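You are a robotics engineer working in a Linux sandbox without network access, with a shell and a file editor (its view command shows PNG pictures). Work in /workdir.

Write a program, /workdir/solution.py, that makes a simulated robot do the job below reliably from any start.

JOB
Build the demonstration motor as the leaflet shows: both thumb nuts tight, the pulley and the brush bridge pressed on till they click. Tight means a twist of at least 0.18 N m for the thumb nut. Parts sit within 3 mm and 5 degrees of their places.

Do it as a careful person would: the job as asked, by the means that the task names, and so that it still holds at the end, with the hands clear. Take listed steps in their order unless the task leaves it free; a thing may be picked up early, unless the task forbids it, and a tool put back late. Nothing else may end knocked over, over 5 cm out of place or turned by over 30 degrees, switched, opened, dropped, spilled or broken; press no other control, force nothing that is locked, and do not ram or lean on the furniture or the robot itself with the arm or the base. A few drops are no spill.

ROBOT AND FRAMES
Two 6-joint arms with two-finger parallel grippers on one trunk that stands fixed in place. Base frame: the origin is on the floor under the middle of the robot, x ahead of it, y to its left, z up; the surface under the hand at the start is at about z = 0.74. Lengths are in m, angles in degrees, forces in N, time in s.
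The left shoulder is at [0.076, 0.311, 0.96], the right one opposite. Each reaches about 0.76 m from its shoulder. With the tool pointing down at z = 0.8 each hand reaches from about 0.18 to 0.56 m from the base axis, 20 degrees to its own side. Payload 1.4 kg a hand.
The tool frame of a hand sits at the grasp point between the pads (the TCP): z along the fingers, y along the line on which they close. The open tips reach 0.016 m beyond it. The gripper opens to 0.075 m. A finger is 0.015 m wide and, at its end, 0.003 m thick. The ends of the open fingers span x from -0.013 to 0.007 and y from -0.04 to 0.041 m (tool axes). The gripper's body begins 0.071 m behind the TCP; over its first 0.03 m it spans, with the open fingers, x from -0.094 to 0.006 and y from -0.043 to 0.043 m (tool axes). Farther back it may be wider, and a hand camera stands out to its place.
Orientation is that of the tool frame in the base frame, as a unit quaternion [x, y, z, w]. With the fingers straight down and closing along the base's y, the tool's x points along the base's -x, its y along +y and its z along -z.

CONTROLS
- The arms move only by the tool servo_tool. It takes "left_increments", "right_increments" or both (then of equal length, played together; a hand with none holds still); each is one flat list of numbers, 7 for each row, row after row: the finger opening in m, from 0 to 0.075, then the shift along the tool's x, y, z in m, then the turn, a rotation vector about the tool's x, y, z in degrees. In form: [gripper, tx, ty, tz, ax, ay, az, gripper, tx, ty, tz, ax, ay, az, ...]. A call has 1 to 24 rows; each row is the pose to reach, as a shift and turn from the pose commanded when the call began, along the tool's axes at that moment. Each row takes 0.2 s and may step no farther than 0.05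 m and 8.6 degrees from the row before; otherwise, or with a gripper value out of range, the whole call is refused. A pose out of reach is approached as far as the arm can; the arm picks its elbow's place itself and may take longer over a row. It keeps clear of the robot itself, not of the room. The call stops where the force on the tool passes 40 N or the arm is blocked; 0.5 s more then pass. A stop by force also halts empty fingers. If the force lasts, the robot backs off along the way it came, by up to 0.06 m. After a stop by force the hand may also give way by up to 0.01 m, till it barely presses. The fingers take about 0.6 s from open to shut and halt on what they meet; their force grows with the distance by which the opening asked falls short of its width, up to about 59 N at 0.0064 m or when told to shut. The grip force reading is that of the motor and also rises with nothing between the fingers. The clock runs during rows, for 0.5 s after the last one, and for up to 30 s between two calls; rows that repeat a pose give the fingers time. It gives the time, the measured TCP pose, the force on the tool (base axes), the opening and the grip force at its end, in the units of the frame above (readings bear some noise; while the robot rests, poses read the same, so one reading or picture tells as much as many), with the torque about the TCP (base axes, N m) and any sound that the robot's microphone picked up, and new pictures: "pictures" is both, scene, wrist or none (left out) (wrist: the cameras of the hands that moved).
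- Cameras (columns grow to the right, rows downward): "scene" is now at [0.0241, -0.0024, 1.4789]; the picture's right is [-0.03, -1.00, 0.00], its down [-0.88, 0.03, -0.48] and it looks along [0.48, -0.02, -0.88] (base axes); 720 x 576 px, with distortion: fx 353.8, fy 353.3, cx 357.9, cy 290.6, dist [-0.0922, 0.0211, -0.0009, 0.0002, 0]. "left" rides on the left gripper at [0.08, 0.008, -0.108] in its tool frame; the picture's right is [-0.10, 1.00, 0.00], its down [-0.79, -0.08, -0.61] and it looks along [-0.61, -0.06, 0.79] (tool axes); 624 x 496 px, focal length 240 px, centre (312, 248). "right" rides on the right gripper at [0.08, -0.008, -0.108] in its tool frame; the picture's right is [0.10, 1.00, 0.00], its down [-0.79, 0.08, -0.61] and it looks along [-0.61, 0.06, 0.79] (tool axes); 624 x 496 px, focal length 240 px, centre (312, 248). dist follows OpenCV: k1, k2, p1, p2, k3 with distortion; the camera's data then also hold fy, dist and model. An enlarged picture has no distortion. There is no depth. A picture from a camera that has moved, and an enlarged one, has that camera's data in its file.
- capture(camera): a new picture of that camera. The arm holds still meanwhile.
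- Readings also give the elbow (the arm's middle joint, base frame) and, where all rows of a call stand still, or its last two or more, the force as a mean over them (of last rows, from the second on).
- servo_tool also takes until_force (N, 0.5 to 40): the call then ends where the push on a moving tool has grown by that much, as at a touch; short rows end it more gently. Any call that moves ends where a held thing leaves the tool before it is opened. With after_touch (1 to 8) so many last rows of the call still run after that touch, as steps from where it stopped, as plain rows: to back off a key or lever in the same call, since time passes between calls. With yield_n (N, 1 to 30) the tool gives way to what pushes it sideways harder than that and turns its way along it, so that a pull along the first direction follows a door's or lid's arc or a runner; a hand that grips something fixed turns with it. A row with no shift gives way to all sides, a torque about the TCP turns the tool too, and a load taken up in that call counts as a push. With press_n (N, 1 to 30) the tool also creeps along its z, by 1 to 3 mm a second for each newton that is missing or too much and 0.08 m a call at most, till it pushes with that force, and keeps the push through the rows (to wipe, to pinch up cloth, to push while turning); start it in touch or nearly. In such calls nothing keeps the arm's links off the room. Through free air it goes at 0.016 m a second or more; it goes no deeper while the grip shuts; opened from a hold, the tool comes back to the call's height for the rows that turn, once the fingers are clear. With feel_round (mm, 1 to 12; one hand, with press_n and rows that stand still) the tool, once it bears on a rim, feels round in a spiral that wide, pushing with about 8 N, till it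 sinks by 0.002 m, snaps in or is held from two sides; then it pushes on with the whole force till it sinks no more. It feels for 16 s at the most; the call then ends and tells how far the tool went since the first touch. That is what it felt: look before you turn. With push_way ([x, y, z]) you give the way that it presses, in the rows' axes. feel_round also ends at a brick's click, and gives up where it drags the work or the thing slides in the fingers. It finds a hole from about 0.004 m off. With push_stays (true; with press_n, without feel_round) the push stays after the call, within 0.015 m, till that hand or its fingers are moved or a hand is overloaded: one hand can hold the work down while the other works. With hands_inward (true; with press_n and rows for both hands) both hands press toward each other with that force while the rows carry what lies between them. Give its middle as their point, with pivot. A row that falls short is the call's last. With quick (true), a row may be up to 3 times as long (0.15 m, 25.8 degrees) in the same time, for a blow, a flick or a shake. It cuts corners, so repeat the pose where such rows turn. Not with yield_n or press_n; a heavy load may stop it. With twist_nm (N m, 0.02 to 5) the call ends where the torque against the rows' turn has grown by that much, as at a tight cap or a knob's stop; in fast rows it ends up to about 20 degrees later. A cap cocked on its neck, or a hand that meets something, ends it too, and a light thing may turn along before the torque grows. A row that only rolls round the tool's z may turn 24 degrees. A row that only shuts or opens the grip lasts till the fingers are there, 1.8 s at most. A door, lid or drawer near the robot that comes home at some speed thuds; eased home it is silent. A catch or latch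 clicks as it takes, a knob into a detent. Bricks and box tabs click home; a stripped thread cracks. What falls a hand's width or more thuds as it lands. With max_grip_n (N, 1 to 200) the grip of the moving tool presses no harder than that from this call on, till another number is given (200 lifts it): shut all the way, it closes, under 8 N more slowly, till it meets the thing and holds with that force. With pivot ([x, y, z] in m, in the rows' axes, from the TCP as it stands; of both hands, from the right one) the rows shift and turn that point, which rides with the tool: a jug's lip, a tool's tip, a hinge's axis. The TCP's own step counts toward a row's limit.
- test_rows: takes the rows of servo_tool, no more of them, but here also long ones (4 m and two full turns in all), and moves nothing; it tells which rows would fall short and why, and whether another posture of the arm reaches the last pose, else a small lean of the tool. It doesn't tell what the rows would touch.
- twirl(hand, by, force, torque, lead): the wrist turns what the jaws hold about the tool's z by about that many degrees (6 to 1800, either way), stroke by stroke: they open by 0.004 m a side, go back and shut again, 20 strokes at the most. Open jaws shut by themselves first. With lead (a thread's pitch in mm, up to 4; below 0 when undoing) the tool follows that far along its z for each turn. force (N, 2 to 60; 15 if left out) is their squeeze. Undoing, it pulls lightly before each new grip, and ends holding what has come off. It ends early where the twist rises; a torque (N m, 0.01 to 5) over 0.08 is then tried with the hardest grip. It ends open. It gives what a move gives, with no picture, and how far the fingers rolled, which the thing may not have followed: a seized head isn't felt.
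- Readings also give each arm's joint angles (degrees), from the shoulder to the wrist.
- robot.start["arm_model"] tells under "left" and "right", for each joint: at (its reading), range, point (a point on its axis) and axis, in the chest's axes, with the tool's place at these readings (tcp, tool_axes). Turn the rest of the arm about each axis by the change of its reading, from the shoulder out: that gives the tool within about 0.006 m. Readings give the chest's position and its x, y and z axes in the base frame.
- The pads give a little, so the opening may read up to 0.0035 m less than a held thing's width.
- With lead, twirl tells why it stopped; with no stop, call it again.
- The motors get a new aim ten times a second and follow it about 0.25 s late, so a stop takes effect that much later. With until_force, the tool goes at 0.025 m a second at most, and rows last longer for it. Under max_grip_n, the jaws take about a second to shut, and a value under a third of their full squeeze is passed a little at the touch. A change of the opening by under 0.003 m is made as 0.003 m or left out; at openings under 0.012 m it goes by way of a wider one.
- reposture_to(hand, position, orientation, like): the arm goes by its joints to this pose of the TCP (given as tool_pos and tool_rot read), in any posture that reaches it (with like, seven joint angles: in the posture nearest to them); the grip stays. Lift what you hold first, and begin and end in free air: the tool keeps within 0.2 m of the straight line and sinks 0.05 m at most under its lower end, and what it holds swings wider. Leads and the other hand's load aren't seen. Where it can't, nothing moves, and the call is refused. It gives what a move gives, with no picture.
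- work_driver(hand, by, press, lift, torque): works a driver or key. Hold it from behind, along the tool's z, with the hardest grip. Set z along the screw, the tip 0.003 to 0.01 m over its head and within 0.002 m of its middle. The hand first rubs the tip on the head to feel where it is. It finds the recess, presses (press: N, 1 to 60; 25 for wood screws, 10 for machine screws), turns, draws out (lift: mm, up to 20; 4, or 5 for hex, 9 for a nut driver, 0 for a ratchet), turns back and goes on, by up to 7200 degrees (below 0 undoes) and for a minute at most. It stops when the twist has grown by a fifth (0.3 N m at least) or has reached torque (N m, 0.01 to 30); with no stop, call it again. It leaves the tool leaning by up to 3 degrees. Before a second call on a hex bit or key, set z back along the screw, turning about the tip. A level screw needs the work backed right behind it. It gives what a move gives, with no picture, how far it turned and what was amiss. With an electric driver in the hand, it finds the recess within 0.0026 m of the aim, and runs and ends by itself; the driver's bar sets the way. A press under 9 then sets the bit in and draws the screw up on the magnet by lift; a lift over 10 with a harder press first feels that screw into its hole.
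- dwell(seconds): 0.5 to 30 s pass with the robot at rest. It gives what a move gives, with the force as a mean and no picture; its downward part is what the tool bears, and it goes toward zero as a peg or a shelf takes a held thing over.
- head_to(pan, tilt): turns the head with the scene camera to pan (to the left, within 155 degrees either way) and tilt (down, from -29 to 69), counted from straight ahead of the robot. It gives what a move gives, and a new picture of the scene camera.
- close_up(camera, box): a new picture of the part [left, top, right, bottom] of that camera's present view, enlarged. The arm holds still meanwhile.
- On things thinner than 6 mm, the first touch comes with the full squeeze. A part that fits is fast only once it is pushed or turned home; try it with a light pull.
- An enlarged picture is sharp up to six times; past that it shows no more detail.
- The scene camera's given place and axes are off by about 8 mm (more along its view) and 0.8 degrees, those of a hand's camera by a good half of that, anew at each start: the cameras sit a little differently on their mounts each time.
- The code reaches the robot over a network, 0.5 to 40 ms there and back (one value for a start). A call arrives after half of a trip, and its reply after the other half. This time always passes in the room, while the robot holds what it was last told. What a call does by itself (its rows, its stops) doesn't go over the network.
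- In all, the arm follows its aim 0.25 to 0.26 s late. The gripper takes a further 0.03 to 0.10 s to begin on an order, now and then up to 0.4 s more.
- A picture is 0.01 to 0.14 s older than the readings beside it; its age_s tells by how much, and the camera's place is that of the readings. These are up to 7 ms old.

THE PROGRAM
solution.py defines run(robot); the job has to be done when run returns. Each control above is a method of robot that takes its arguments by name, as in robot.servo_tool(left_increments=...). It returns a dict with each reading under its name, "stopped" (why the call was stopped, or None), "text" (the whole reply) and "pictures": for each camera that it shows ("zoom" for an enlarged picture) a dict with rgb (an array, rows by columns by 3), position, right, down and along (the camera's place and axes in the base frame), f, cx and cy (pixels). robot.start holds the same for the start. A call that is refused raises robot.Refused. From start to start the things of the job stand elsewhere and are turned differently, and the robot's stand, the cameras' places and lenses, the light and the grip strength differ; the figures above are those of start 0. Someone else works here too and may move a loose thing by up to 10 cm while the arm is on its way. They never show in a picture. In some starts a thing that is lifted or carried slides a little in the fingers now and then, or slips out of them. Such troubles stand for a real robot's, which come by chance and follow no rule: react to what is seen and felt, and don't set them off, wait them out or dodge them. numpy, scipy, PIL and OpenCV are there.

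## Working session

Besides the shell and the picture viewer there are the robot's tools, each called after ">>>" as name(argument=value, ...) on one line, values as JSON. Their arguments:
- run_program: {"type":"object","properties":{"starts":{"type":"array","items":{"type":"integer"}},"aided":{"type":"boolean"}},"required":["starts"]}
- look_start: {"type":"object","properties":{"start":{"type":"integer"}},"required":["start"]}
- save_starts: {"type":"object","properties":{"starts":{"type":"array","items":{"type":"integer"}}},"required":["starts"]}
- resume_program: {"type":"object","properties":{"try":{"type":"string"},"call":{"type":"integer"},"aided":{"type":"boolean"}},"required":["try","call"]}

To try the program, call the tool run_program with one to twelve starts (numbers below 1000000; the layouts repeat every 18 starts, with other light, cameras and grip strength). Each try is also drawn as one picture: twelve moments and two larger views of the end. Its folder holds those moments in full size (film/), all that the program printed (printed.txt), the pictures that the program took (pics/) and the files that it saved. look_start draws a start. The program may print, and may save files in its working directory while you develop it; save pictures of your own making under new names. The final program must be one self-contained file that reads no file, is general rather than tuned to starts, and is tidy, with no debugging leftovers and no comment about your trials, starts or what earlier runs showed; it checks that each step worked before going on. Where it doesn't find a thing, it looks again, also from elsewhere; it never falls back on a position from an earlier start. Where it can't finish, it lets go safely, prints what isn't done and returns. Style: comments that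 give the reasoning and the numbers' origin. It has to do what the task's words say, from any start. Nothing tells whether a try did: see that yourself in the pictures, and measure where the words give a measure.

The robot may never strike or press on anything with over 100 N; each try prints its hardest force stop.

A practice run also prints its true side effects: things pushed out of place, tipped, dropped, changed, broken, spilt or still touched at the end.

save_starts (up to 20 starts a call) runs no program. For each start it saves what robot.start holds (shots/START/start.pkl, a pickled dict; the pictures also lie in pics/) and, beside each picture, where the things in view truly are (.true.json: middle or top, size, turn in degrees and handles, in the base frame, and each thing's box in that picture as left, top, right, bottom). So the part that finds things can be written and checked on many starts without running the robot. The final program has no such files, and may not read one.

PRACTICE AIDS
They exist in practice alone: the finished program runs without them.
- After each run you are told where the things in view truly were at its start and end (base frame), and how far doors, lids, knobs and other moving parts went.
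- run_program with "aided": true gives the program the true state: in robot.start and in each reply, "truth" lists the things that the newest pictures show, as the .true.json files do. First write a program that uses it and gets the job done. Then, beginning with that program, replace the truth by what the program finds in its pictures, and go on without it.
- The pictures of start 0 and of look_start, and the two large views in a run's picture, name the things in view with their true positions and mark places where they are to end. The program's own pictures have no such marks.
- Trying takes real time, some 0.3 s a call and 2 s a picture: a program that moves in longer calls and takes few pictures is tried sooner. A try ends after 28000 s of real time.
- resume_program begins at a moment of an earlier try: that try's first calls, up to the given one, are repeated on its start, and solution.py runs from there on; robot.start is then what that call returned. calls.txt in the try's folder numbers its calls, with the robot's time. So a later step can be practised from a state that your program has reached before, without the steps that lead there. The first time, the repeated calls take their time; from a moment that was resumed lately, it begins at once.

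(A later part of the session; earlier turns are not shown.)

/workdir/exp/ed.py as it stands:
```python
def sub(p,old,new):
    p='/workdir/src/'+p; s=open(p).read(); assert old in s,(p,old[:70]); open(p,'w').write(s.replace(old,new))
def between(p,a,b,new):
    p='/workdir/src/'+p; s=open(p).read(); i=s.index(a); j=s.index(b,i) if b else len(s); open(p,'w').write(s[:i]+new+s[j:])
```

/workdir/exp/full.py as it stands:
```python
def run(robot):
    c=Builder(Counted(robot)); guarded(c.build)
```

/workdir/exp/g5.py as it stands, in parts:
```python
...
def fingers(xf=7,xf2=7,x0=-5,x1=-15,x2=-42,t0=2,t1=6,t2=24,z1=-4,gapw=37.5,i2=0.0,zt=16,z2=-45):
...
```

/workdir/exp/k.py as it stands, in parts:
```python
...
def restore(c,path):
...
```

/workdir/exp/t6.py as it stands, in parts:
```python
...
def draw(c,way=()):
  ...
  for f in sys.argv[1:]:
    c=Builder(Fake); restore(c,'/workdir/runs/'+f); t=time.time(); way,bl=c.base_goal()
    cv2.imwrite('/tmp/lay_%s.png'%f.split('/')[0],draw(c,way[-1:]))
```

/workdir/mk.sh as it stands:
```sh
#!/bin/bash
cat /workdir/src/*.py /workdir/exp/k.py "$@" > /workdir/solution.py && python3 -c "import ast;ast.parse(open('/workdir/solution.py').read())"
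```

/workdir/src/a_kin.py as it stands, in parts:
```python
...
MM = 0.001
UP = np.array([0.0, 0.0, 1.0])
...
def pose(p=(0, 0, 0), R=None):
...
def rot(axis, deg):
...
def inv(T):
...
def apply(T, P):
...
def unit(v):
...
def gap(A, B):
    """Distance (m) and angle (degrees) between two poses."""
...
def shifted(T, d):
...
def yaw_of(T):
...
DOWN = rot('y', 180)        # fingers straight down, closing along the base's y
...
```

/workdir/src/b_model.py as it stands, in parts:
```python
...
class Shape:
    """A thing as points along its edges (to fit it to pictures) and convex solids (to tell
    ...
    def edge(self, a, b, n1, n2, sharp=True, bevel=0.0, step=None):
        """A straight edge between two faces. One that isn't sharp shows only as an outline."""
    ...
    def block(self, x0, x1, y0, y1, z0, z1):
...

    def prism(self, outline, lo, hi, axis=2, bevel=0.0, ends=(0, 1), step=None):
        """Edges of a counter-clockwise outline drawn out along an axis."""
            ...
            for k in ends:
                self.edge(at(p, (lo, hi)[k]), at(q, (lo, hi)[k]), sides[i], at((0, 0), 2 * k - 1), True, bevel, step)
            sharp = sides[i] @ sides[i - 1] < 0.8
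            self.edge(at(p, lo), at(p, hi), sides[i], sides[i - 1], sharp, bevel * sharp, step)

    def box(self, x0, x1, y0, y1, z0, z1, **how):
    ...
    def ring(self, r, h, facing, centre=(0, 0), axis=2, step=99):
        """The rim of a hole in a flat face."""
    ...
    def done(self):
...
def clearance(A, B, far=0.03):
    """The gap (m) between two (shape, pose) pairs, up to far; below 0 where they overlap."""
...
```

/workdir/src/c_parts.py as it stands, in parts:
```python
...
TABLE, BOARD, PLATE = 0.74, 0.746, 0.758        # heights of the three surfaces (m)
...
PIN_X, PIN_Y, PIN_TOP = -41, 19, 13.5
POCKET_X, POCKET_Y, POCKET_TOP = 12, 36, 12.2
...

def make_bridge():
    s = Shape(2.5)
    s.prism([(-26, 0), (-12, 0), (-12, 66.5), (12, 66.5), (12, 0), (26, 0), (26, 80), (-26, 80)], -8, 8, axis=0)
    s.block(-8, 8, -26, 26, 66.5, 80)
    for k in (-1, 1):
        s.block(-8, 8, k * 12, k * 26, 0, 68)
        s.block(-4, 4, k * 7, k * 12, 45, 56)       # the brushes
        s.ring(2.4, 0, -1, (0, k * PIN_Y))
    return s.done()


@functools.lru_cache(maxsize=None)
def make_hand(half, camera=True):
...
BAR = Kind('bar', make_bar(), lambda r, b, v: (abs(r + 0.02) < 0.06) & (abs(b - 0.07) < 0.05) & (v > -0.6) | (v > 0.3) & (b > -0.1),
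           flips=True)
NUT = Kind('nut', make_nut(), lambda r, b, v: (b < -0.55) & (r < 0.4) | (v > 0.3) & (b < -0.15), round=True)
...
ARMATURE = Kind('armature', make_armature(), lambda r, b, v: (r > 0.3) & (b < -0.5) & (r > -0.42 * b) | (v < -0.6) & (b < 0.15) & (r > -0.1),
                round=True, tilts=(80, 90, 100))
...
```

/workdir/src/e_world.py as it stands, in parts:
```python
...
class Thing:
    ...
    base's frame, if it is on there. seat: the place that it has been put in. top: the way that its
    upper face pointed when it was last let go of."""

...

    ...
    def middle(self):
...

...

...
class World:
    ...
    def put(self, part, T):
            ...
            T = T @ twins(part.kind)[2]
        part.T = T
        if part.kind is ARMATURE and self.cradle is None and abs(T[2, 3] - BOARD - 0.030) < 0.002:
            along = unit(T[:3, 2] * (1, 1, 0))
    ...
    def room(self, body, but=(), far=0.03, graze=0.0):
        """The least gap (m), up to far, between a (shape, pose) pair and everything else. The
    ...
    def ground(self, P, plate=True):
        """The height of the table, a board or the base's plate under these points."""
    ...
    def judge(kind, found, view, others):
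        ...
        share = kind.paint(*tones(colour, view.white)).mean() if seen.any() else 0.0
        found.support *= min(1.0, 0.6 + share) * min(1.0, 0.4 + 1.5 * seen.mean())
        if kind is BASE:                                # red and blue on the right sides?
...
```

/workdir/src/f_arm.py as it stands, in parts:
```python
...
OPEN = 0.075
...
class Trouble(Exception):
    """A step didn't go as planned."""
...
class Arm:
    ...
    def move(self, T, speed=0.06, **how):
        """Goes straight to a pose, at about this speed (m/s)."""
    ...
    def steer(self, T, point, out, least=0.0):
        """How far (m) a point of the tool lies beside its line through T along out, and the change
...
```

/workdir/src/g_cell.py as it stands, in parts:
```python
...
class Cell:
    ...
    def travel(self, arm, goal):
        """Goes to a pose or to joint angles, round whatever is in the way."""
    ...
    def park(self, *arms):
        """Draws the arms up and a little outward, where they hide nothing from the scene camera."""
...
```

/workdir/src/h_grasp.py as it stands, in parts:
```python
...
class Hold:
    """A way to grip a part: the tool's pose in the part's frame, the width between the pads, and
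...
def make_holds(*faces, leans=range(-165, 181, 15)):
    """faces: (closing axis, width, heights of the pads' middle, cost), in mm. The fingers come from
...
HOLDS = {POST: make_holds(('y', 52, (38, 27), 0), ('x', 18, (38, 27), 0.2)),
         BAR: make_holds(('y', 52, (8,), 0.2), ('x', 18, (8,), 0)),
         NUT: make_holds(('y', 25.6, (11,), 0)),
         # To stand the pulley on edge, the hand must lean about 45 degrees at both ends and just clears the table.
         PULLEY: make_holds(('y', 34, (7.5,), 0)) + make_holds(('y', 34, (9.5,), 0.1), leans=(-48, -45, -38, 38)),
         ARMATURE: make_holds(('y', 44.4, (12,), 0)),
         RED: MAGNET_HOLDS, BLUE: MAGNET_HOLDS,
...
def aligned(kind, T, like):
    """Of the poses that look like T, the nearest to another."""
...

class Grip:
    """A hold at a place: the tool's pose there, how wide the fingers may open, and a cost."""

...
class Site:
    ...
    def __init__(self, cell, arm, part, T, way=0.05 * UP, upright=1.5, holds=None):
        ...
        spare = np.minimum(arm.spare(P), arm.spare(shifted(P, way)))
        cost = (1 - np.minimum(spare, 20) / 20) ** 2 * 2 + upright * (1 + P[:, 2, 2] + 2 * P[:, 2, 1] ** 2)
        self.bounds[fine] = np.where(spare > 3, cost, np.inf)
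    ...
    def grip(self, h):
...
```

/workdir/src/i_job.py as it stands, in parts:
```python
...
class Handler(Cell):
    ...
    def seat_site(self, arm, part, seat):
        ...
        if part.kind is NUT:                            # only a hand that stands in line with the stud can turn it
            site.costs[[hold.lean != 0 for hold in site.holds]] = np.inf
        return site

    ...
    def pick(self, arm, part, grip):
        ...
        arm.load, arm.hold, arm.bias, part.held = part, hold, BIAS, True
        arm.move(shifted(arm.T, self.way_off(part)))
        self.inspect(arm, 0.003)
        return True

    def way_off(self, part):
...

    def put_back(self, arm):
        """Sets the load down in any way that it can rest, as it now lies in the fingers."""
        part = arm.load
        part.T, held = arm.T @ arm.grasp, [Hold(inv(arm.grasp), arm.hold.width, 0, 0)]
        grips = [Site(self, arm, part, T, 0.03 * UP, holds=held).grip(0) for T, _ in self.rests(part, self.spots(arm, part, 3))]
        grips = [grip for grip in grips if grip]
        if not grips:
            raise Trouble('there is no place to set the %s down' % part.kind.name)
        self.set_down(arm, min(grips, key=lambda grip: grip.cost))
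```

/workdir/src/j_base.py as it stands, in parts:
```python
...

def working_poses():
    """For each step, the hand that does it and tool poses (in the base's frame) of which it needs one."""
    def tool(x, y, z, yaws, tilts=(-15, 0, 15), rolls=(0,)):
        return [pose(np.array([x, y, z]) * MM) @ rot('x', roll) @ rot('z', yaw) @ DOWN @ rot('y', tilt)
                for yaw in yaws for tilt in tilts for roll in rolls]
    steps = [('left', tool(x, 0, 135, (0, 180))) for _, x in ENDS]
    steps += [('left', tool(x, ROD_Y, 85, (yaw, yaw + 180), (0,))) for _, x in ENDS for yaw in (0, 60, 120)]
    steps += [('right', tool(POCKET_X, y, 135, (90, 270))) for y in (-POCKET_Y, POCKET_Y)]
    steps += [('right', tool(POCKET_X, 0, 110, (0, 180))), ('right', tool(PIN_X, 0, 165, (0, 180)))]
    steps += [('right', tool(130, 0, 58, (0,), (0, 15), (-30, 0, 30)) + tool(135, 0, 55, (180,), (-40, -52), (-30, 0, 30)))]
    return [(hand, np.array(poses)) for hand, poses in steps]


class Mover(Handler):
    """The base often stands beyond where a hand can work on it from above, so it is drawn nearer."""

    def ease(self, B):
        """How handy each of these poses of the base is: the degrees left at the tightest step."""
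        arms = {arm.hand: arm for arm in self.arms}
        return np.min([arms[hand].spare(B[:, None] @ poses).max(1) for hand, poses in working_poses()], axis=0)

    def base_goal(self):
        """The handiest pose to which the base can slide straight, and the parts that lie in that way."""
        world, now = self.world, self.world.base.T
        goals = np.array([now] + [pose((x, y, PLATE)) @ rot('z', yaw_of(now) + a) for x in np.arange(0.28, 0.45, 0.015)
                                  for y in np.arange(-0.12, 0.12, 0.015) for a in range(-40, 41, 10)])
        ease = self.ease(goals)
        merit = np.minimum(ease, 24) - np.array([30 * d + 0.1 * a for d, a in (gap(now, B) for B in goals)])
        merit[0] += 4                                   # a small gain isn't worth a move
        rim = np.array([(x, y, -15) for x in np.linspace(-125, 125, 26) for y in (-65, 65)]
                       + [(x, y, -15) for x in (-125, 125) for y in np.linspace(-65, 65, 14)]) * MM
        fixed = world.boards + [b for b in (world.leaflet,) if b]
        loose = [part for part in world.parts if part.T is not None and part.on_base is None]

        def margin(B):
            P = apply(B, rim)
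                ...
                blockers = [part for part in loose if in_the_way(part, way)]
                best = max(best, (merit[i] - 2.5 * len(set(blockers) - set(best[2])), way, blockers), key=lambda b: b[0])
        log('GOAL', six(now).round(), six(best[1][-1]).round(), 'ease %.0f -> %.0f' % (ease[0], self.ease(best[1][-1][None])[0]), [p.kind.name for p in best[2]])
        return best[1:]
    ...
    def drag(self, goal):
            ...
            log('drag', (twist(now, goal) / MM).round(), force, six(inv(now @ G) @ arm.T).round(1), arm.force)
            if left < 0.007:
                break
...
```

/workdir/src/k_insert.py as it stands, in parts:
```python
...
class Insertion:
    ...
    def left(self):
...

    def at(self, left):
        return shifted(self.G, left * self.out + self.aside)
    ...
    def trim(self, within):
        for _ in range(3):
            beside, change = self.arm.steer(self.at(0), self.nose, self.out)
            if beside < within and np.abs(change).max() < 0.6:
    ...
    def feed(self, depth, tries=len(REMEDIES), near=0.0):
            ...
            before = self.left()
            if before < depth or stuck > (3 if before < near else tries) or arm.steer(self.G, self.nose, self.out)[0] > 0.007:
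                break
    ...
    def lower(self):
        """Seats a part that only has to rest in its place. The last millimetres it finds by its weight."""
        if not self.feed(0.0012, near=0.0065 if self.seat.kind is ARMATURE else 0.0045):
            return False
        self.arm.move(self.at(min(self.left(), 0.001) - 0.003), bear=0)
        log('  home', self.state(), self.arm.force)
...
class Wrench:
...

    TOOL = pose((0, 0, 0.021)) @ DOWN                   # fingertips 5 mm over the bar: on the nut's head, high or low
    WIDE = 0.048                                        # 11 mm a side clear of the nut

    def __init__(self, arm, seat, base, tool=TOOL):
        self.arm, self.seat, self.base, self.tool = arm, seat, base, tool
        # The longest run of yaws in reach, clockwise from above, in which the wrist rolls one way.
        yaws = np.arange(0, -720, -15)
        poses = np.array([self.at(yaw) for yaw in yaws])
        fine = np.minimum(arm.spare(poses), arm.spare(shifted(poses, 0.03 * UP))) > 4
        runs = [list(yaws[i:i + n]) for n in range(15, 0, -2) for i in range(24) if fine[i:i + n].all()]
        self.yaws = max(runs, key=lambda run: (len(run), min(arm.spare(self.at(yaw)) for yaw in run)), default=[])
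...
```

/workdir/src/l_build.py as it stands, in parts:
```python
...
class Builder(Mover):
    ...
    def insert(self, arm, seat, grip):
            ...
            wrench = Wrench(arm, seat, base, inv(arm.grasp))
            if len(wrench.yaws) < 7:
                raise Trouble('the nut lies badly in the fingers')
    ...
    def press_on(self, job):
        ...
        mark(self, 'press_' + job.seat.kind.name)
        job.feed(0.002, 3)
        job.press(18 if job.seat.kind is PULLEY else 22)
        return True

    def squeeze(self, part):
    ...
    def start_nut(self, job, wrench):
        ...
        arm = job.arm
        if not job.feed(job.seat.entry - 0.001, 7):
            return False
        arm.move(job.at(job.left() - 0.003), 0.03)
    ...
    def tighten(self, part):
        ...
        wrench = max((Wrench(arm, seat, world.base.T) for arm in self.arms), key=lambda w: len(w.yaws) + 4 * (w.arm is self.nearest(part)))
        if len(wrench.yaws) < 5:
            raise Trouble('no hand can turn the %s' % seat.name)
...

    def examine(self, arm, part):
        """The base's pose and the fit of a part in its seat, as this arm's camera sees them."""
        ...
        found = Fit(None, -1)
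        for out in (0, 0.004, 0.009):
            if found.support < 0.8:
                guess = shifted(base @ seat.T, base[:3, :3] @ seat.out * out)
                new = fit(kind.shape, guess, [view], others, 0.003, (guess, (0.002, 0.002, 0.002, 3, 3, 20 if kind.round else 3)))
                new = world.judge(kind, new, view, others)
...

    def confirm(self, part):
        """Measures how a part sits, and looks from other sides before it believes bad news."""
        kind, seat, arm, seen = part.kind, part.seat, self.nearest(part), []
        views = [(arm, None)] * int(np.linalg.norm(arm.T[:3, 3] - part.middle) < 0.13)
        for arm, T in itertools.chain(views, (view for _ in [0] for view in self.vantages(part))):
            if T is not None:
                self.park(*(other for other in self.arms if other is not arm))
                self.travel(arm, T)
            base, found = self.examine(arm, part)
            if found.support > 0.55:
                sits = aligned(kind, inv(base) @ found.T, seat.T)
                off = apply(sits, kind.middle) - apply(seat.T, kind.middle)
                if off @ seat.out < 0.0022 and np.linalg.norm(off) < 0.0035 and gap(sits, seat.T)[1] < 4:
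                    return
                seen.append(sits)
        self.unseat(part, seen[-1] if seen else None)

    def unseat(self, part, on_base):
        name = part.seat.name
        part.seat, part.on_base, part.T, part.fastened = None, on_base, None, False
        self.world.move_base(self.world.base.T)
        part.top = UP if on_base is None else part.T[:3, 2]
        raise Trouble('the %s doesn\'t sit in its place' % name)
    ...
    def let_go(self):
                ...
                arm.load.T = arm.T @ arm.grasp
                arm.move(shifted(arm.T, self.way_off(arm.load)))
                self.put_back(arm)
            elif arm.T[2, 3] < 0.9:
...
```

```bash
cd /workdir; cp -r src /tmp/src_before_A; cat > /tmp/e1.py <<'EOF'
import sys; sys.path.insert(0,'/workdir/exp')
from ed import *
# A
sub('b_model.py',"""    def prism(self, outline, lo, hi, axis=2, bevel=0.0, ends=(0, 1), step=None):""","""    def prism(self, outline, lo, hi, axis=2, bevel=0.0, ends=(0, 1), step=None, sharp=True):""")
sub('b_model.py',"""at((0, 0), 2 * k - 1), True, bevel, step)
            sharp = sides[i] @ sides[i - 1] < 0.8
            self.edge(at(p, lo), at(p, hi), sides[i], sides[i - 1], sharp, bevel * sharp, step)""","""at((0, 0), 2 * k - 1), sharp, bevel, step)
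            corner = sides[i] @ sides[i - 1] < 0.8
            self.edge(at(p, lo), at(p, hi), sides[i], sides[i - 1], sharp and corner, bevel * corner, step)""")
between('c_parts.py',"def make_bridge():","@functools","""def make_bridge():
    s = Shape(2.5)
    s.box(-8, 8, -26, 26, 66.5, 80, bevel=1.2, sharp=False)     # so well rounded that only its outline shows
    for k in (-1, 1):
        s.box(-8, 8, *sorted((k * 12, k * 26)), 0, 68, bevel=0.3, ends=(0,))
        s.block(-4, 4, k * 7, k * 12, 45, 56)       # the brushes
        s.ring(2.4, 0, -1, (0, k * PIN_Y))
    return s.done()


""")
# B
sub('e_world.py',"""        found.support *= min(1.0, 0.6 + share) * min(1.0, 0.4 + 1.5 * seen.mean())""","""        close = np.linalg.norm(view.eye - found.T[:3, 3]) < 0.45    # from near by, gloss and the hand's shade change colours
        found.support *= min(1.0, (0.8 if close else 0.6) + share) * min(1.0, 0.4 + 1.5 * seen.mean())""")
# D
sub('e_world.py',"""        part.T = T
        if part.kind is ARMATURE""","""        part.T, part.top = T, T[:3, 2]
        if part.kind is ARMATURE""")
sub('e_world.py',"""upper face pointed when it was last let go of.""","""upper face pointed when it was last seen or let go of.""")
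sub('h_grasp.py',"""         BAR: make_holds(('y', 52, (8,), 0.2), ('x', 18, (8,), 0)),
         NUT: make_holds(('y', 25.6, (11,), 0)),
         # To stand the pulley on edge, the hand must lean about 45 degrees at both ends and just clears the table.
""","""         NUT: make_holds(('y', 25.6, (11,), 0)),
         # To lay a bar flat or stand the pulley on edge, the hand leans about 45 degrees at both ends and just clears the table.
         BAR: make_holds(('y', 52, (8,), 0.2), ('x', 18, (8,), 0)) + make_holds(('y', 52, (9,), 0.3), leans=(-49, -41, 41, 49)),
""")
# E
between('i_job.py',"    def put_back(self, arm):",None,'''    def put_back(self, arm):
        """Sets the load down in any way that it can rest, as it now lies in the fingers. If their
        tips reach below it, they touch first and it sinks the last millimetres by itself."""
        part = arm.load
        part.T, held = arm.T @ arm.grasp, [Hold(inv(arm.grasp), arm.hold.width, 0, 0)]
        rests = self.rests(part, self.spots(arm, part, 4))
        for above in (0, 0.003, 0.008):
            grips = [Site(self, arm, part, shifted(T, above * UP), 0.03 * UP, holds=held).grip(0) for T, _ in rests]
            if any(grips):
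                return self.set_down(arm, min(filter(None, grips), key=lambda grip: grip.cost))
        raise Trouble('there is no place to set the %s down' % part.kind.name)
''')
sub('l_build.py',"""                arm.move(shifted(arm.T, self.way_off(arm.load)))
                self.put_back(arm)""","""                if self.room(arm, arm.T) < 0.015:
                    self.lift(arm, self.way_off(arm.load))
                self.put_back(arm)""")
# H
sub('i_job.py',"""        arm.move(shifted(arm.T, self.way_off(part)))
        self.inspect(arm, 0.003)
        return True
""",'''        self.lift(arm, self.way_off(part), grip.opening)
        self.inspect(arm, 0.003)
        return True

    def lift(self, arm, way, opening=None):
        """Draws the load away by a shift. On the base it first aims only 30 mm ahead, which pulls with
        15 N at most: too little to raise the base by a part that has jammed."""
        part, start = arm.load, arm.T
        if clearance(part.body, self.world.base.body) < 0.003 or np.linalg.norm(way - 0.05 * UP) > 0:
            arm.move(shifted(start, 0.03 * unit(way)), 0.04)
            if gap(arm.T, start)[0] < 0.01:
                self.release(arm, opening or min(OPEN, arm.width + 0.012))
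                part.on_base = inv(self.world.base.T) @ part.T
                raise Trouble('the %s is stuck' % part.kind.name)
        arm.move(shifted(start, way))
''')
# C
sub('k_insert.py',"""        if not self.feed(0.0012, near=0.0065 if self.seat.kind is ARMATURE else 0.0045):
            return False
""","""        if self.seat.kind is ARMATURE:                  # 1 mm off along its axis, a collar hangs in the slot's mouth
            seated = self.feed(0.0002) or self.left() < 0.002
        else:
            seated = self.feed(0.0012, near=0.0045)
        if not seated:
            return False
""")
sub('k_insert.py',"""    def at(self, left):""","""    def beside(self):
        return self.arm.steer(self.G, self.nose, self.out)[0]

    def at(self, left):""")
sub('k_insert.py',"arm.steer(self.G, self.nose, self.out)[0] > 0.007:","self.beside() > 0.007:")
sub('l_build.py',"""        job.feed(0.002, 3)
        job.press""","""        job.feed(0.002, 3)
        if job.beside() > 0.0045 and not job.arm.clicked:
            return False
        job.press""")
# G
sub('l_build.py',"""        if not job.feed(job.seat.entry - 0.001, 7):
            return False""","""        if not job.feed(job.seat.entry - 0.001, 7, job.seat.entry + 0.0005) or job.beside() > 0.004:
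            return False""")
sub('l_build.py',"""    def examine(self, arm, part):""","""    def examine(self, arm, part, *also):""")
sub('l_build.py',"""        for out in (0, 0.004, 0.009):
            if found.support < 0.8:
                guess = shifted(base @ seat.T, base[:3, :3] @ seat.out * out)
""","""        for i, place in enumerate([*also] + [shifted(seat.T, seat.out * out) for out in (0, 0.004, 0.009)]):
            if found.support < 0.8 or i <= len(also):
                guess = base @ place
""")
between('l_build.py',"    def confirm(self, part):","    def unseat(",'''    def confirm(self, part):
        """Measures how a part sits, and looks from other sides before it believes bad news. The
        limits keep within the job's 3 mm and 5 degrees; the bars need the armature quite home."""
        kind, seat, arm, bad, enough = part.kind, part.seat, self.nearest(part), [], 0.55
        proud, tilted = (0.001, 1.5) if kind is ARMATURE else (0.0022, 4)
        views = [(arm, None)] * int(np.linalg.norm(arm.T[:3, 3] - part.middle) < 0.13)
        for arm, T in itertools.chain(views, (view for _ in [0] for view in self.vantages(part))):
            if T is not None:
                self.park(*(other for other in self.arms if other is not arm))
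                self.travel(arm, T)
            base, found = self.examine(arm, part, *bad)
            if found.support > enough:
                sits = aligned(kind, inv(base) @ found.T, seat.T)
                off = apply(sits, kind.middle) - apply(seat.T, kind.middle)
                if off @ seat.out < proud and np.linalg.norm(off) < 0.0035 and gap(sits, seat.T)[1] < tilted:
                    return
                if not part.fastened:                   # a poorer fit doesn't overrule this one
                    enough = max(enough, found.support - 0.07)
                bad = [sits]
        self.unseat(part, bad[0] if bad else None)

''')
EOF
python3 /tmp/e1.py && ./mk.sh exp/full.py; for r in runs/025_start*; do echo $r; grep -A0 "_seated armature" $r/log.txt | cut -c1-150; done
```

```text
runs/025_start18
n029_seated armature 0.84 278 [-0.8  0.8  2.8] [1.5 2.7 0.1]
--
n031_seated armature 0.78 302 [-1.8  0.7  3.1] [0.2 2.4 0.2]
--
n033_seated armature 0.81 294 [-1.  -0.2  2.4] [1.9 2.4 0.2]
--
n041_seated armature 0.85 296 [-0.5  0.  -1.2] [ 1.1 -0.1  0.3]
runs/025_start19
n030_seated armature 0.78 275 [ 0.5  0.3 -0.2] [ 1.3 -0.1  0.1]
runs/025_start20
n047_seated armature 0.81 298 [ 0.4 -0.2 -0.9] [ 1.3  0.1 -0.3]
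runs/025_start21
n029_seated armature 0.79 296 [ 0.6 -0.4 -1.1] [-2.7  0.2 -0.2]
runs/025_start22
n025_seated armature 0.82 296 [ 1.4  0.5 -1.1] [ 0.9 -0.4 -0. ]
runs/025_start23
n027_seated armature 0.80 291 [-2.3 -0.3  4.5] [-2.4  0.5 -0.2]
--
n029_seated armature 0.60 294 [0.8 1.2 1. ] [-0.7  0.4 -0.2]
runs/025_start24
n041_seated armature 0.80 272 [-1.6  0.8  2.3] [-2.2  2.9  0.1]
--
n043_seated armature 0.62 321 [-1.1  0.2  4.8] [ 0.8  1.6 -0.1]
--
n045_seated armature 0.79 292 [-1.7 -0.1  2.2] [2.9 2.5 0.2]
runs/025_start25
n030_seated armature 0.80 284 [ 0.7  0.7 -0.5] [-0.3 -0.5  0.2]
runs/025_start26
n044_seated armature 0.83 291 [-0.4 -0.2  2.5] [-0.6  2.7 -0.2]
--
n046_seated armature 0.85 314 [-0.9 -0.8  2.6] [1.7 2.5 0. ]
--
n048_seated armature 0.86 301 [-0.4  0.7  1.8] [-0.4  2.5 -0.3]
runs/025_start27
n027_seated armature 0.82 308 [1.3 0.6 3.6] [-1.3 -2.9 -0. ]
--
n029_seated armature 0.81 316 [1.4 0.2 3.2] [-1.2 -3.1  0.2]
--
n031_seated armature 0.81 279 [2.5 1.2 3.2] [ 0.2 -2.4  0.1]
--
n039_seated armature 0.81 296 [ 0.8 -0.1 -0.7] [-1.3  0.1 -0. ]
runs/025_start28
n035_seated armature 0.84 294 [ 0.4  0.  -0.2] [-1.1 -0.6  0.2]
runs/025_start29
n032_seated armature 0.84 304 [-1.7  0.   4.6] [ 1.8  0.8 -0.5]
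--
n034_seated armature 0.82 318 [-2.  -0.8  4.5] [ 2.4  0.4 -0.3]
--
n036_seated armature 0.87 302 [-1.5  0.1  4.9] [-0.5  0.9 -0.4]
--
n044_seated armature 0.83 247 [-0.2  0.8 -0.7] [-0.8  0.1  0. ]
```

```bash
cd /workdir; cat > /tmp/e2.py <<'EOF'
import sys; sys.path.insert(0,'/workdir/exp')
from ed import *
sub('i_job.py',"if clearance(part.body, self.world.base.body) < 0.003 or np.linalg.norm(way - 0.05 * UP) > 0:","if self.world.ground(part.middle[None]) == PLATE:")
between('j_base.py',"def working_poses():","        rim = np.array([(x, y, -15)",'''def working_poses():
    """For each step but the nuts, the hand on whose side its part lies, and tool poses (in the base's
    frame) of which it needs one."""
    def tool(x, y, z, yaws, tilts=(-15, 0, 15), rolls=(0,)):
        return [pose(np.array([x, y, z]) * MM) @ rot('x', roll) @ rot('z', yaw) @ DOWN @ rot('y', tilt)
                for yaw in yaws for tilt in tilts for roll in rolls]
    steps = [('left', tool(x, 0, 135, (0, 180))) for _, x in ENDS]
    steps += [('right', tool(POCKET_X, y, 135, (90, 270))) for y in (-POCKET_Y, POCKET_Y)]
    steps += [('right', tool(POCKET_X, 0, 110, (0, 180))), ('right', tool(PIN_X, 0, 165, (0, 180)))]
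    steps += [('right', tool(130, 0, 58, (0,), (0, 15), (-30, 0, 30)) + tool(135, 0, 55, (180,), (-40, -52), (-30, 0, 30)))]
    return [(hand, np.array(poses)) for hand, poses in steps]


class Mover(Handler):
    """The base often stands beyond where a hand can work on it from above, so it is drawn nearer."""

    def effort(self, B):
        """How awkward the job is for each of these poses of the base, in the costs of a Site.
        Passing a part to the other hand costs 1.5, and a step that no hand can do costs 8."""
        def cost(arm, poses):
            spare = arm.spare(B[:, None] @ poses).max(1)
            return np.where(spare > 3, awkward(spare), 8)
        steps = [[cost(arm, poses) + 1.5 * (arm.hand != hand) for arm in self.arms] for hand, poses in working_poses()]
        steps += [[stroke_cost(arm, B @ seat.T) + 1.5 * (arm.hand != 'left') for arm in self.arms] for seat in SEATS if seat.kind is NUT]
        return np.min(steps, axis=1).sum(0)

    def base_goal(self):
        """The handiest pose to which the base can slide straight, and the parts that lie in that way."""
        world, now = self.world, self.world.base.T
        goals = np.array([now] + [pose((x, y, PLATE)) @ rot('z', yaw_of(now) + a) for x in np.arange(0.28, 0.47, 0.015)
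                                  for y in np.arange(-0.15, 0.151, 0.015) for a in range(-40, 41, 10)])
        ends = np.array([shifted(B, 0.006 * unit(now[:3, 3] - B[:3, 3] + (1e-6, 0, 0))) for B in goals])     # a slide ends that short
        merit = -self.effort(ends) - [0.7 + 6 * d + 0.02 * a for d, a in (gap(now, B) for B in goals)]
        merit[0] = -self.effort(now[None])[0]
''')
sub('j_base.py',"merit[i] - 2.5 * len(","merit[i] - 0.6 * len(")
sub('j_base.py',"'ease %.0f -> %.0f' % (ease[0], self.ease(best[1][-1][None])[0])","'effort %.1f -> %.1f' % (-merit[0], self.effort(best[1][-1][None])[0])")
sub('j_base.py',"if left < 0.007:","if left < 0.005:")
sub('h_grasp.py',"""        cost = (1 - np.minimum(spare, 20) / 20) ** 2 * 2 + upright""","""        cost = awkward(spare) + upright""")
sub('h_grasp.py',"""class Grip:
""",'''def awkward(spare):
    """The cost of working with only so many degrees to spare."""
    return 2 * (1 - np.minimum(spare, 20) / 20) ** 2


NUT_TOOL = pose((0, 0, 0.021)) @ DOWN       # fingertips 5 mm over the bar: on a nut's head, high or low


def in_stroke(arm, T, tool=NUT_TOOL):
    """Which yaws, clockwise by steps of 15 degrees, a hand can take on a nut at this pose or at many."""
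    poses = T[..., None, :, :] @ np.array([rot('z', yaw) @ tool for yaw in range(0, -360, -15)])
    return np.minimum(arm.spare(poses), arm.spare(shifted(poses, 0.03 * UP))) > 4


def stroke_cost(arm, T):
    """The cost of turning a nut there: far out, the wrist's stroke shrinks from 210 degrees to 45."""
    run = longest = 0
    for fine in np.tile(in_stroke(arm, T), 2).T:
        run = (run + 1) * fine
        longest = np.maximum(longest, np.minimum(run, 15))
    return np.where(longest >= 4, 3.5 * ((15 - longest) / 11) ** 2, 8)


class Grip:
''')
sub('i_job.py',"""            site.costs[[hold.lean != 0 for hold in site.holds]] = np.inf
""","""            site.bounds += np.array([[np.inf if hold.lean else stroke_cost(arm, base @ seat.T)] for hold in site.holds])
            site.costs = site.bounds.min(1)
""")
sub('k_insert.py',"""    TOOL = pose((0, 0, 0.021)) @ DOWN                   # fingertips 5 mm over the bar: on the nut's head, high or low
""","")
sub('k_insert.py',"tool=TOOL","tool=NUT_TOOL")
sub('k_insert.py',"""        yaws = np.arange(0, -720, -15)
        poses = np.array([self.at(yaw) for yaw in yaws])
        fine = np.minimum(arm.spare(poses), arm.spare(shifted(poses, 0.03 * UP))) > 4
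""","""        yaws, fine = np.arange(0, -720, -15), np.tile(in_stroke(arm, base @ seat.T, tool), 2)
""")
sub('k_insert.py',"range(15, 0, -2)","range(15, 0, -1)")
sub('l_build.py',"len(wrench.yaws) < 7:","len(wrench.yaws) < 3:")
sub('l_build.py',"len(wrench.yaws) < 5:","len(wrench.yaws) < 3:")
sub('l_build.py',"""        for _ in range(3):
            if not part.fastened:""","""        for _ in range(2 + int(150 / np.ptp(wrench.yaws))):
            if not part.fastened:""")
EOF
python3 /tmp/e2.py && ./mk.sh exp/full.py; cat > exp/t9.py <<'EOF'
import sys; A=sys.argv[1:]; sys.argv=sys.argv[:1]; __name__='x'; exec(open('/workdir/exp/t6.py').read())
ims=[]
for f in A:
    c=Builder(Fake); restore(c,'/workdir/runs/'+f); t=time.time(); print(f,end=' '); way,bl=c.base_goal(); B=way[-1]
    print('   t %.1f'%(time.time()-t),[[len(Wrench(a,s,B).yaws) for a in c.arms] for s in SEATS if s.kind is NUT])
    im=draw(c,way[-1:]); cv2.putText(im,f,(10,30),0,.7,(0,0,0),2); ims.append(cv2.resize(im,None,fx=.7,fy=.7,interpolation=cv2.INTER_AREA))
while len(ims)%3: ims.append(ims[0]*0)
cv2.imwrite('/tmp/lays.png',np.vstack([np.hstack(ims[i:i+3]) for i in range(0,len(ims),3)]))
EOF
cd runs; python3 ../exp/t9.py 025_start*/cp_cal.pkl 015_start1[23]/cp_cal.pkl 2>&1 | cut -c1-220
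```

```text
025_start18/cp_cal.pkl GOAL [410. -54. 758.   0.  -0.  25.] [340. -15. 758.  -0.   0.   5.] effort 10.1 -> 0.0 []
   t 2.7 [[15, 15], [15, 4]]
025_start19/cp_cal.pkl GOAL [501. -85. 758.   0.   0. 171.] [415. -75. 758.  -0.   0. 151.] effort 27.3 -> 3.0 []
   t 2.9 [[0, 15], [15, 15]]
025_start20/cp_cal.pkl GOAL [488. -14. 758.   0.  -0. -16.] [415. -75. 758.   0.  -0. -16.] effort 25.8 -> 3.0 []
   t 4.0 [[15, 15], [0, 15]]
025_start21/cp_cal.pkl GOAL [ 374. -105.  758.   -0.    0.  -21.] [ 374. -105.  758.   -0.    0.  -21.] effort 3.0 -> 3.0 []
   t 3.1 [[15, 15], [0, 15]]
025_start22/cp_cal.pkl GOAL [443.  -3. 758.   0.  -0. 167.] [340.  45. 758.  -0.   0. 177.] effort 24.5 -> 0.9 []
   t 2.5 [[15, 5], [15, 15]]
025_start23/cp_cal.pkl GOAL [397.  50. 758.  -0.  -0.  -9.] [370.  30. 758.  -0.  -0.  -9.] effort 11.7 -> 0.0 []
   t 2.0 [[15, 15], [15, 1]]
025_start24/cp_cal.pkl GOAL [404. -82. 758.   0.  -0. -16.] [355.  15. 758.  -0.  -0.   4.] effort 5.3 -> 0.1 ['bar']
   t 2.0 [[15, 15], [15, 3]]
025_start25/cp_cal.pkl GOAL [ 423.  -22.  758.    0.    0. -150.] [ 385.  -15.  758.    0.   -0. -130.] effort 11.3 -> 1.8 ['bar']
   t 2.0 [[15, 3], [7, 15]]
025_start26/cp_cal.pkl GOAL [489. -15. 758.  -0.  -0.  78.] [340. -15. 758.  -0.  -0.  78.] effort 16.0 -> 0.0 ['blue magnet', 'post']
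   t 1.9 [[15, 15], [15, 15]]
025_start27/cp_cal.pkl GOAL [430. -52. 758.   0.   0. -79.] [295.  -0. 758.  -0.   0. -89.] effort 6.3 -> 0.0 []
   t 2.0 [[15, 8], [15, 15]]
025_start28/cp_cal.pkl GOAL [478. -38. 758.   0.  -0. -92.] [340.  -0. 758.   0.  -0. -92.] effort 16.9 -> 0.0 ['post']
   t 1.8 [[15, 4], [15, 15]]
025_start29/cp_cal.pkl GOAL [432.  60. 758.   0.   0.   5.] [340.  30. 758.   0.   0.   5.] effort 18.7 -> 0.0 []
   t 2.2 [[15, 15], [15, 4]]
015_start12/cp_cal.pkl GOAL [ 512.   15.  758.   -0.   -0. -159.] [ 385.   -0.  758.   -0.    0. -129.] effort 40.6 -> 0.1 []
   t 1.8 [[15, 2], [15, 15]]
015_start13/cp_cal.pkl GOAL [ 395.  -21.  758.    0.   -0. -176.] [ 340.   -0.  758.   -0.   -0. -176.] effort 6.3 -> 0.8 []
   t 2.0 [[15, 15], [15, 15]]
```

View /tmp/lays.png

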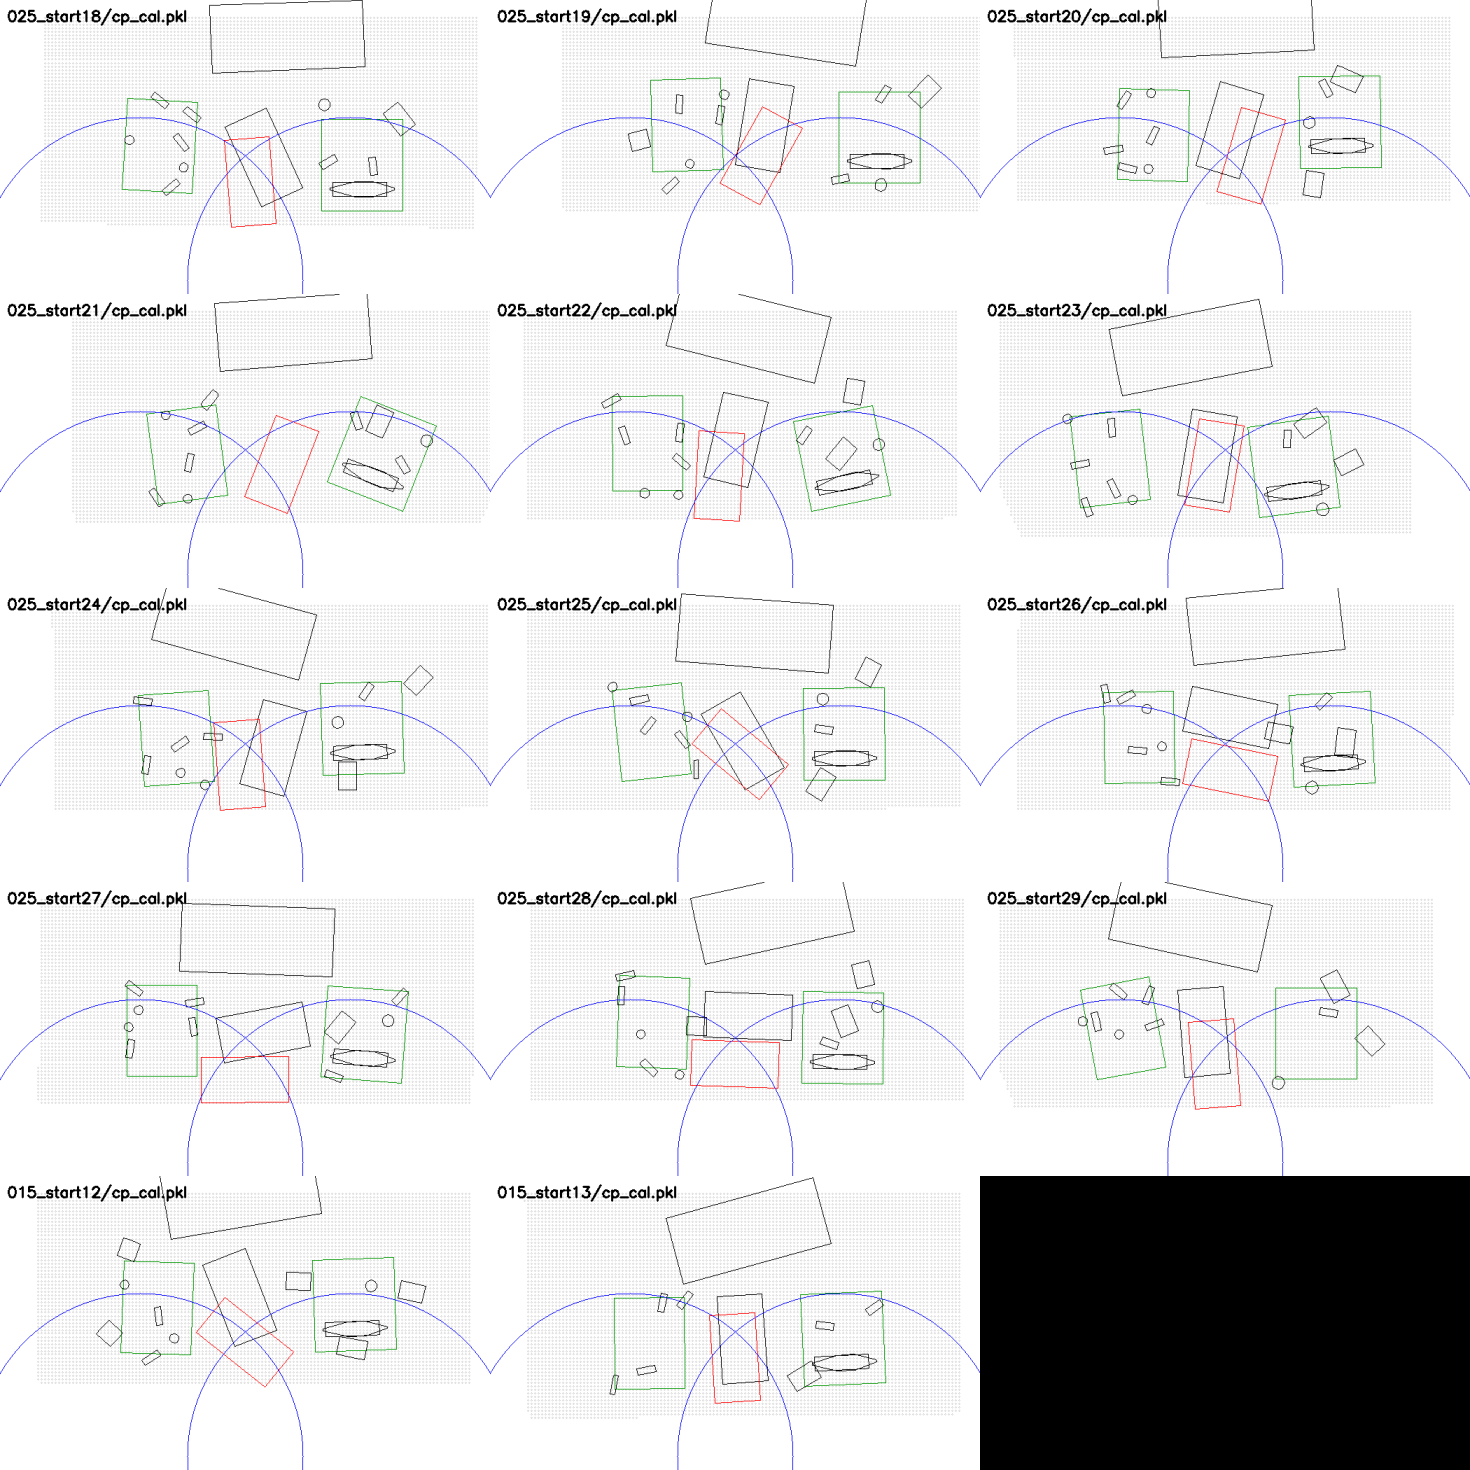

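```bash
cd /workdir; python3 - <<'EOF'
import sys; sys.path.insert(0,'/workdir/exp')
from ed import *
sub('j_base.py',"for a in range(-40, 41, 10)]","for a in range(-27, 28, 9)]")
EOF
./mk.sh exp/full.py; cd runs; (timeout 500 python3 ../exp/t1.py 025_start{19,20,21}/cp_cal.pkl > /tmp/a.txt 2>&1 &  timeout 500 python3 ../exp/t1.py 025_start{22,25}/cp_cal.pkl 015_start12/cp_cal.pkl > /tmp/b.txt 2>&1; wait); cat /tmp/a.txt /tmp/b.txt | cut -c1-200
```

```text
ik [ 54.02 -17.56  45.29 -56.11 106.59 -61.55] 180.0
GOAL [501. -85. 758.   0.   0. 171.] [415. -75. 758.  -0.   0. 153.] effort 27.3 -> 3.0 []
goal t 2.556016206741333
right [  13.4   -0.    20.  -179.8    0.     7.9]
post at the commutator end ('5.6', [('l', 45, 52, 0.4, 0.4), ('l', -30, 52, 0.2, 2.0)]) 0.4s
post at the pulley end ('1.3', [('l', -15, 52, 0.1, 0.2)]) 0.0s
armature ('1.1', [('r', 90, 44, 0.1, 0.0)]) 0.0s
bar at the commutator end ('3.3', [('l', -30, 52, 0.5, 0.9)]) 0.1s
bar at the pulley end ('2.2', [('l', 0, 52, 0.5, 0.4)]) 0.1s
thumb nut at the commutator end ('2.1', [('r', 0, 26, 1.1, 0.1)]) 0.1s
thumb nut at the pulley end ('2.6', [('r', 0, 26, 0.9, 0.0)]) 0.2s
pulley ('5.4', [('r', 38, 34, 0.9, 0.6), ('r', 105, 34, 0.1, 0.1), ('r', -90, 34, 0.0, 0.5)]) 1.5s
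red magnet ('1.3', [('r', -15, 50, 0.1, 0.2)]) 0.1s
blue magnet ('3.3', [('r', -45, 50, 0.6, 1.8)]) 0.7s
brush bridge ('3.1', [('r', 45, 52, 0.4, 0.4), ('r', -15, 52, 0.1, 0.2)]) 0.4s
GOAL [488. -14. 758.   0.  -0. -16.] [415. -75. 758.   0.  -0. -16.] effort 25.8 -> 3.0 []
goal t 3.1005141735076904
right [  9.2   0.   20.3   0.  170.    0. ]
post at the commutator end ('1.3', [('l', -15, 52, 0.1, 0.2)]) 0.0s
post at the pulley end ('2.3', [('l', -30, 52, 0.2, 0.9)]) 0.1s
armature ('1.0', [('r', -90, 44, 0.0, 0.0)]) 0.0s
bar at the commutator end ('1.5', [('l', 0, 52, 0.1, 0.1)]) 0.1s
bar at the pulley end ('2.9', [('l', -30, 52, 0.2, 0.8)]) 0.0s
thumb nut at the commutator end ('1.0', [('l', 0, 26, 0.0, 0.0)]) 0.1s
thumb nut at the pulley end ('2.7', [('l', -30, 26, 0.2, 0.2), ('r', 0, 26, 0.0, 0.2)]) 1.0s
pulley ('5.1', [('r', 38, 34, 0.3, 0.6), ('r', -90, 34, 0.9, 1.1)]) 1.1s
red magnet ('4.7', [('r', 90, 50, 0.0, 0.0), ('r', 45, 50, 0.4, 0.4), ('r', -15, 50, 0.3, 0.3)]) 0.3s
blue magnet ('3.0', [('r', 0, 50, 1.3, 0.7)]) 0.6s
brush bridge ('6.1', [('r', 120, 52, 0.4, 0.3), ('r', 45, 52, 0.8, 0.5), ('r', 0, 52, 0.2, 0.1)]) 0.2s
GOAL [ 374. -105.  758.   -0.    0.  -21.] [ 374. -105.  758.   -0.    0.  -21.] effort 3.0 -> 3.0 []
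goal t 2.516695737838745
post at the commutator end ('2.2', [('l', -30, 18, 0.2, 0.8)]) 0.0s
post at the pulley end ('3.5', [('l', -30, 52, 0.2, 2.0)]) 0.3s
armature ('1.1', [('r', -90, 44, 0.0, 0.0)]) 0.1s
bar at the commutator end ('2.1', [('l', 0, 52, 0.2, 0.5)]) 0.0s
bar at the pulley end ('2.9', [('r', -30, 52, 0.2, 0.8)]) 0.0s
thumb nut at the commutator end ('1.0', [('l', 0, 26, 0.0, 0.0)]) 0.1s
thumb nut at the pulley end ('1.8', [('r', 0, 26, 0.5, 0.1)]) 0.2s
pulley ('5.3', [('r', 38, 34, 0.3, 0.6), ('r', 75, 34, 0.1, 0.1), ('r', -90, 34, 0.0, 1.1)]) 1.2s
red magnet ('1.3', [('r', -15, 50, 0.1, 0.3)]) 0.1s
blue magnet ('2.3', [('r', -15, 50, 0.1, 1.3)]) 0.5s
brush bridge ('4.8', [('r', -105, 52, 0.0, 0.1), ('r', -60, 52, 0.2, 0.8), ('r', 0, 52, 0.0, 0.3)]) 0.2s
ik [ 54.02 -17.56  45.29 -56.11 106.59 -61.55] 180.0
GOAL [443.  -3. 758.   0.  -0. 167.] [340.  45. 758.  -0.   0. 176.] effort 24.5 -> 0.9 []
goal t 1.5720710754394531
right [  13.4   -0.    20.  -179.8    0.     7.9]
post at the commutator end ('1.3', [('l', -15, 52, 0.1, 0.2)]) 0.1s
post at the pulley end ('1.0', [('l', 0, 52, 0.0, 0.0)]) 0.0s
armature ('1.1', [('r', 90, 44, 0.1, 0.0)]) 0.0s
bar at the commutator end ('1.5', [('l', 0, 52, 0.0, 0.2)]) 0.1s
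bar at the pulley end ('1.6', [('l', -15, 52, 0.3, 0.2)]) 0.0s
thumb nut at the commutator end ('1.3', [('l', 0, 26, 0.0, 0.1)]) 0.2s
thumb nut at the pulley end ('2.7', [('l', 30, 26, 0.4, 0.2), ('l', 0, 26, 0.0, 0.1)]) 0.2s
pulley ('5.3', [('r', 38, 34, 0.3, 0.6), ('r', 90, 34, 0.0, 0.0), ('r', -90, 34, 0.0, 1.3)]) 0.5s
red magnet ('1.3', [('r', -15, 50, 0.1, 0.2)]) 0.0s
blue magnet ('5.9', [('r', -105, 50, 0.1, 0.1), ('r', -60, 50, 0.6, 3.0)]) 0.4s
brush bridge ('4.7', [('r', -90, 52, 0.0, 0.0), ('r', -60, 52, 0.2, 0.8), ('r', -15, 52, 0.1, 0.3)]) 0.1s
GOAL [ 423.  -22.  758.    0.    0. -150.] [ 385.  -30.  758.    0.   -0. -123.] effort 11.3 -> 1.5 []
goal t 1.4240920543670654
right [  13.4   -0.    20.  -179.8    0.     7.9]
post at the commutator end ('1.2', [('l', 0, 52, 0.2, 0.0)]) 0.0s
post at the pulley end ('1.3', [('l', -15, 52, 0.1, 0.2)]) 0.0s
armature ('1.0', [('r', 90, 44, 0.0, 0.0)]) 0.0s
bar at the commutator end ('1.4', [('l', 0, 52, 0.2, 0.0)]) 0.0s
bar at the pulley end ('4.9', [('l', 41, 52, 0.9, 0.4), ('l', 0, 52, 0.0, 0.3)]) 0.3s
thumb nut at the commutator end ('2.8', [('l', -45, 26, 0.0, 0.4), ('l', 0, 26, 0.0, 0.0)]) 0.2s
thumb nut at the pulley end ('6.5', [('l', 0, 26, 1.4, 3.8)]) 0.3s
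pulley ('2.4', [('r', 38, 34, 0.3, 0.9)]) 0.0s
red magnet ('4.6', [('r', -120, 50, 0.2, 0.2), ('r', -60, 50, 0.3, 0.8), ('r', 0, 50, 0.0, 0.0)]) 0.2s
blue magnet ('1.4', [('r', 0, 50, 0.0, 0.4)]) 0.5s
brush bridge ('5.3', [('r', 105, 52, 0.0, 0.1), ('r', 45, 52, 0.4, 0.5), ('r', -15, 52, 0.1, 0.2)]) 0.2s
GOAL [ 512.   15.  758.   -0.   -0. -159.] [400. -75. 758.  -0.  -0. 174.] effort 40.6 -> 3.4 ['red magnet']
goal t 2.547971248626709
left [  17.5   -0.    20.6 -177.3    0.    31.3]
post at the commutator end ('7.3', [('l', -120, 52, 0.2, 0.2), ('l', -60, 52, 0.9, 1.0), ('l', -30, 52, 0.2, 0.9)]) 0.4s
post at the pulley end ('4.6', [('l', -90, 52, 0.0, 0.0), ('l', 45, 52, 0.5, 0.4), ('l', 0, 52, 0.0, 0.3)]) 0.1s
armature ('1.1', [('r', 90, 44, 0.0, 0.0)]) 0.1s
bar at the commutator end ('3.0', [('l', -30, 52, 0.7, 0.8)]) 0.0s
bar at the pulley end ('1.4', [('l', 0, 52, 0.0, 0.1)]) 0.0s
thumb nut at the commutator end None 0.8s
thumb nut at the pulley end ('1.3', [('l', 0, 26, 0.0, 0.0)]) 0.2s
pulley ('6.4', [('r', 38, 34, 0.3, 0.6), ('r', 75, 34, 0.1, 2.6)]) 0.9s
red magnet ('6.4', [('r', 105, 50, 0.6, 0.1), ('r', 60, 50, 0.2, 0.7), ('r', 30, 50, 0.2, 0.2), ('r', 0, 50, 0.1, 0.2)]) 0.7s
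blue magnet ('5.0', [('r', 90, 50, 0.0, 0.0), ('r', 45, 50, 0.4, 2.3)]) 0.4s
brush bridge ('3.9', [('r', -60, 52, 0.6, 0.8), ('r', -15, 52, 0.1, 0.2)]) 0.4s
```

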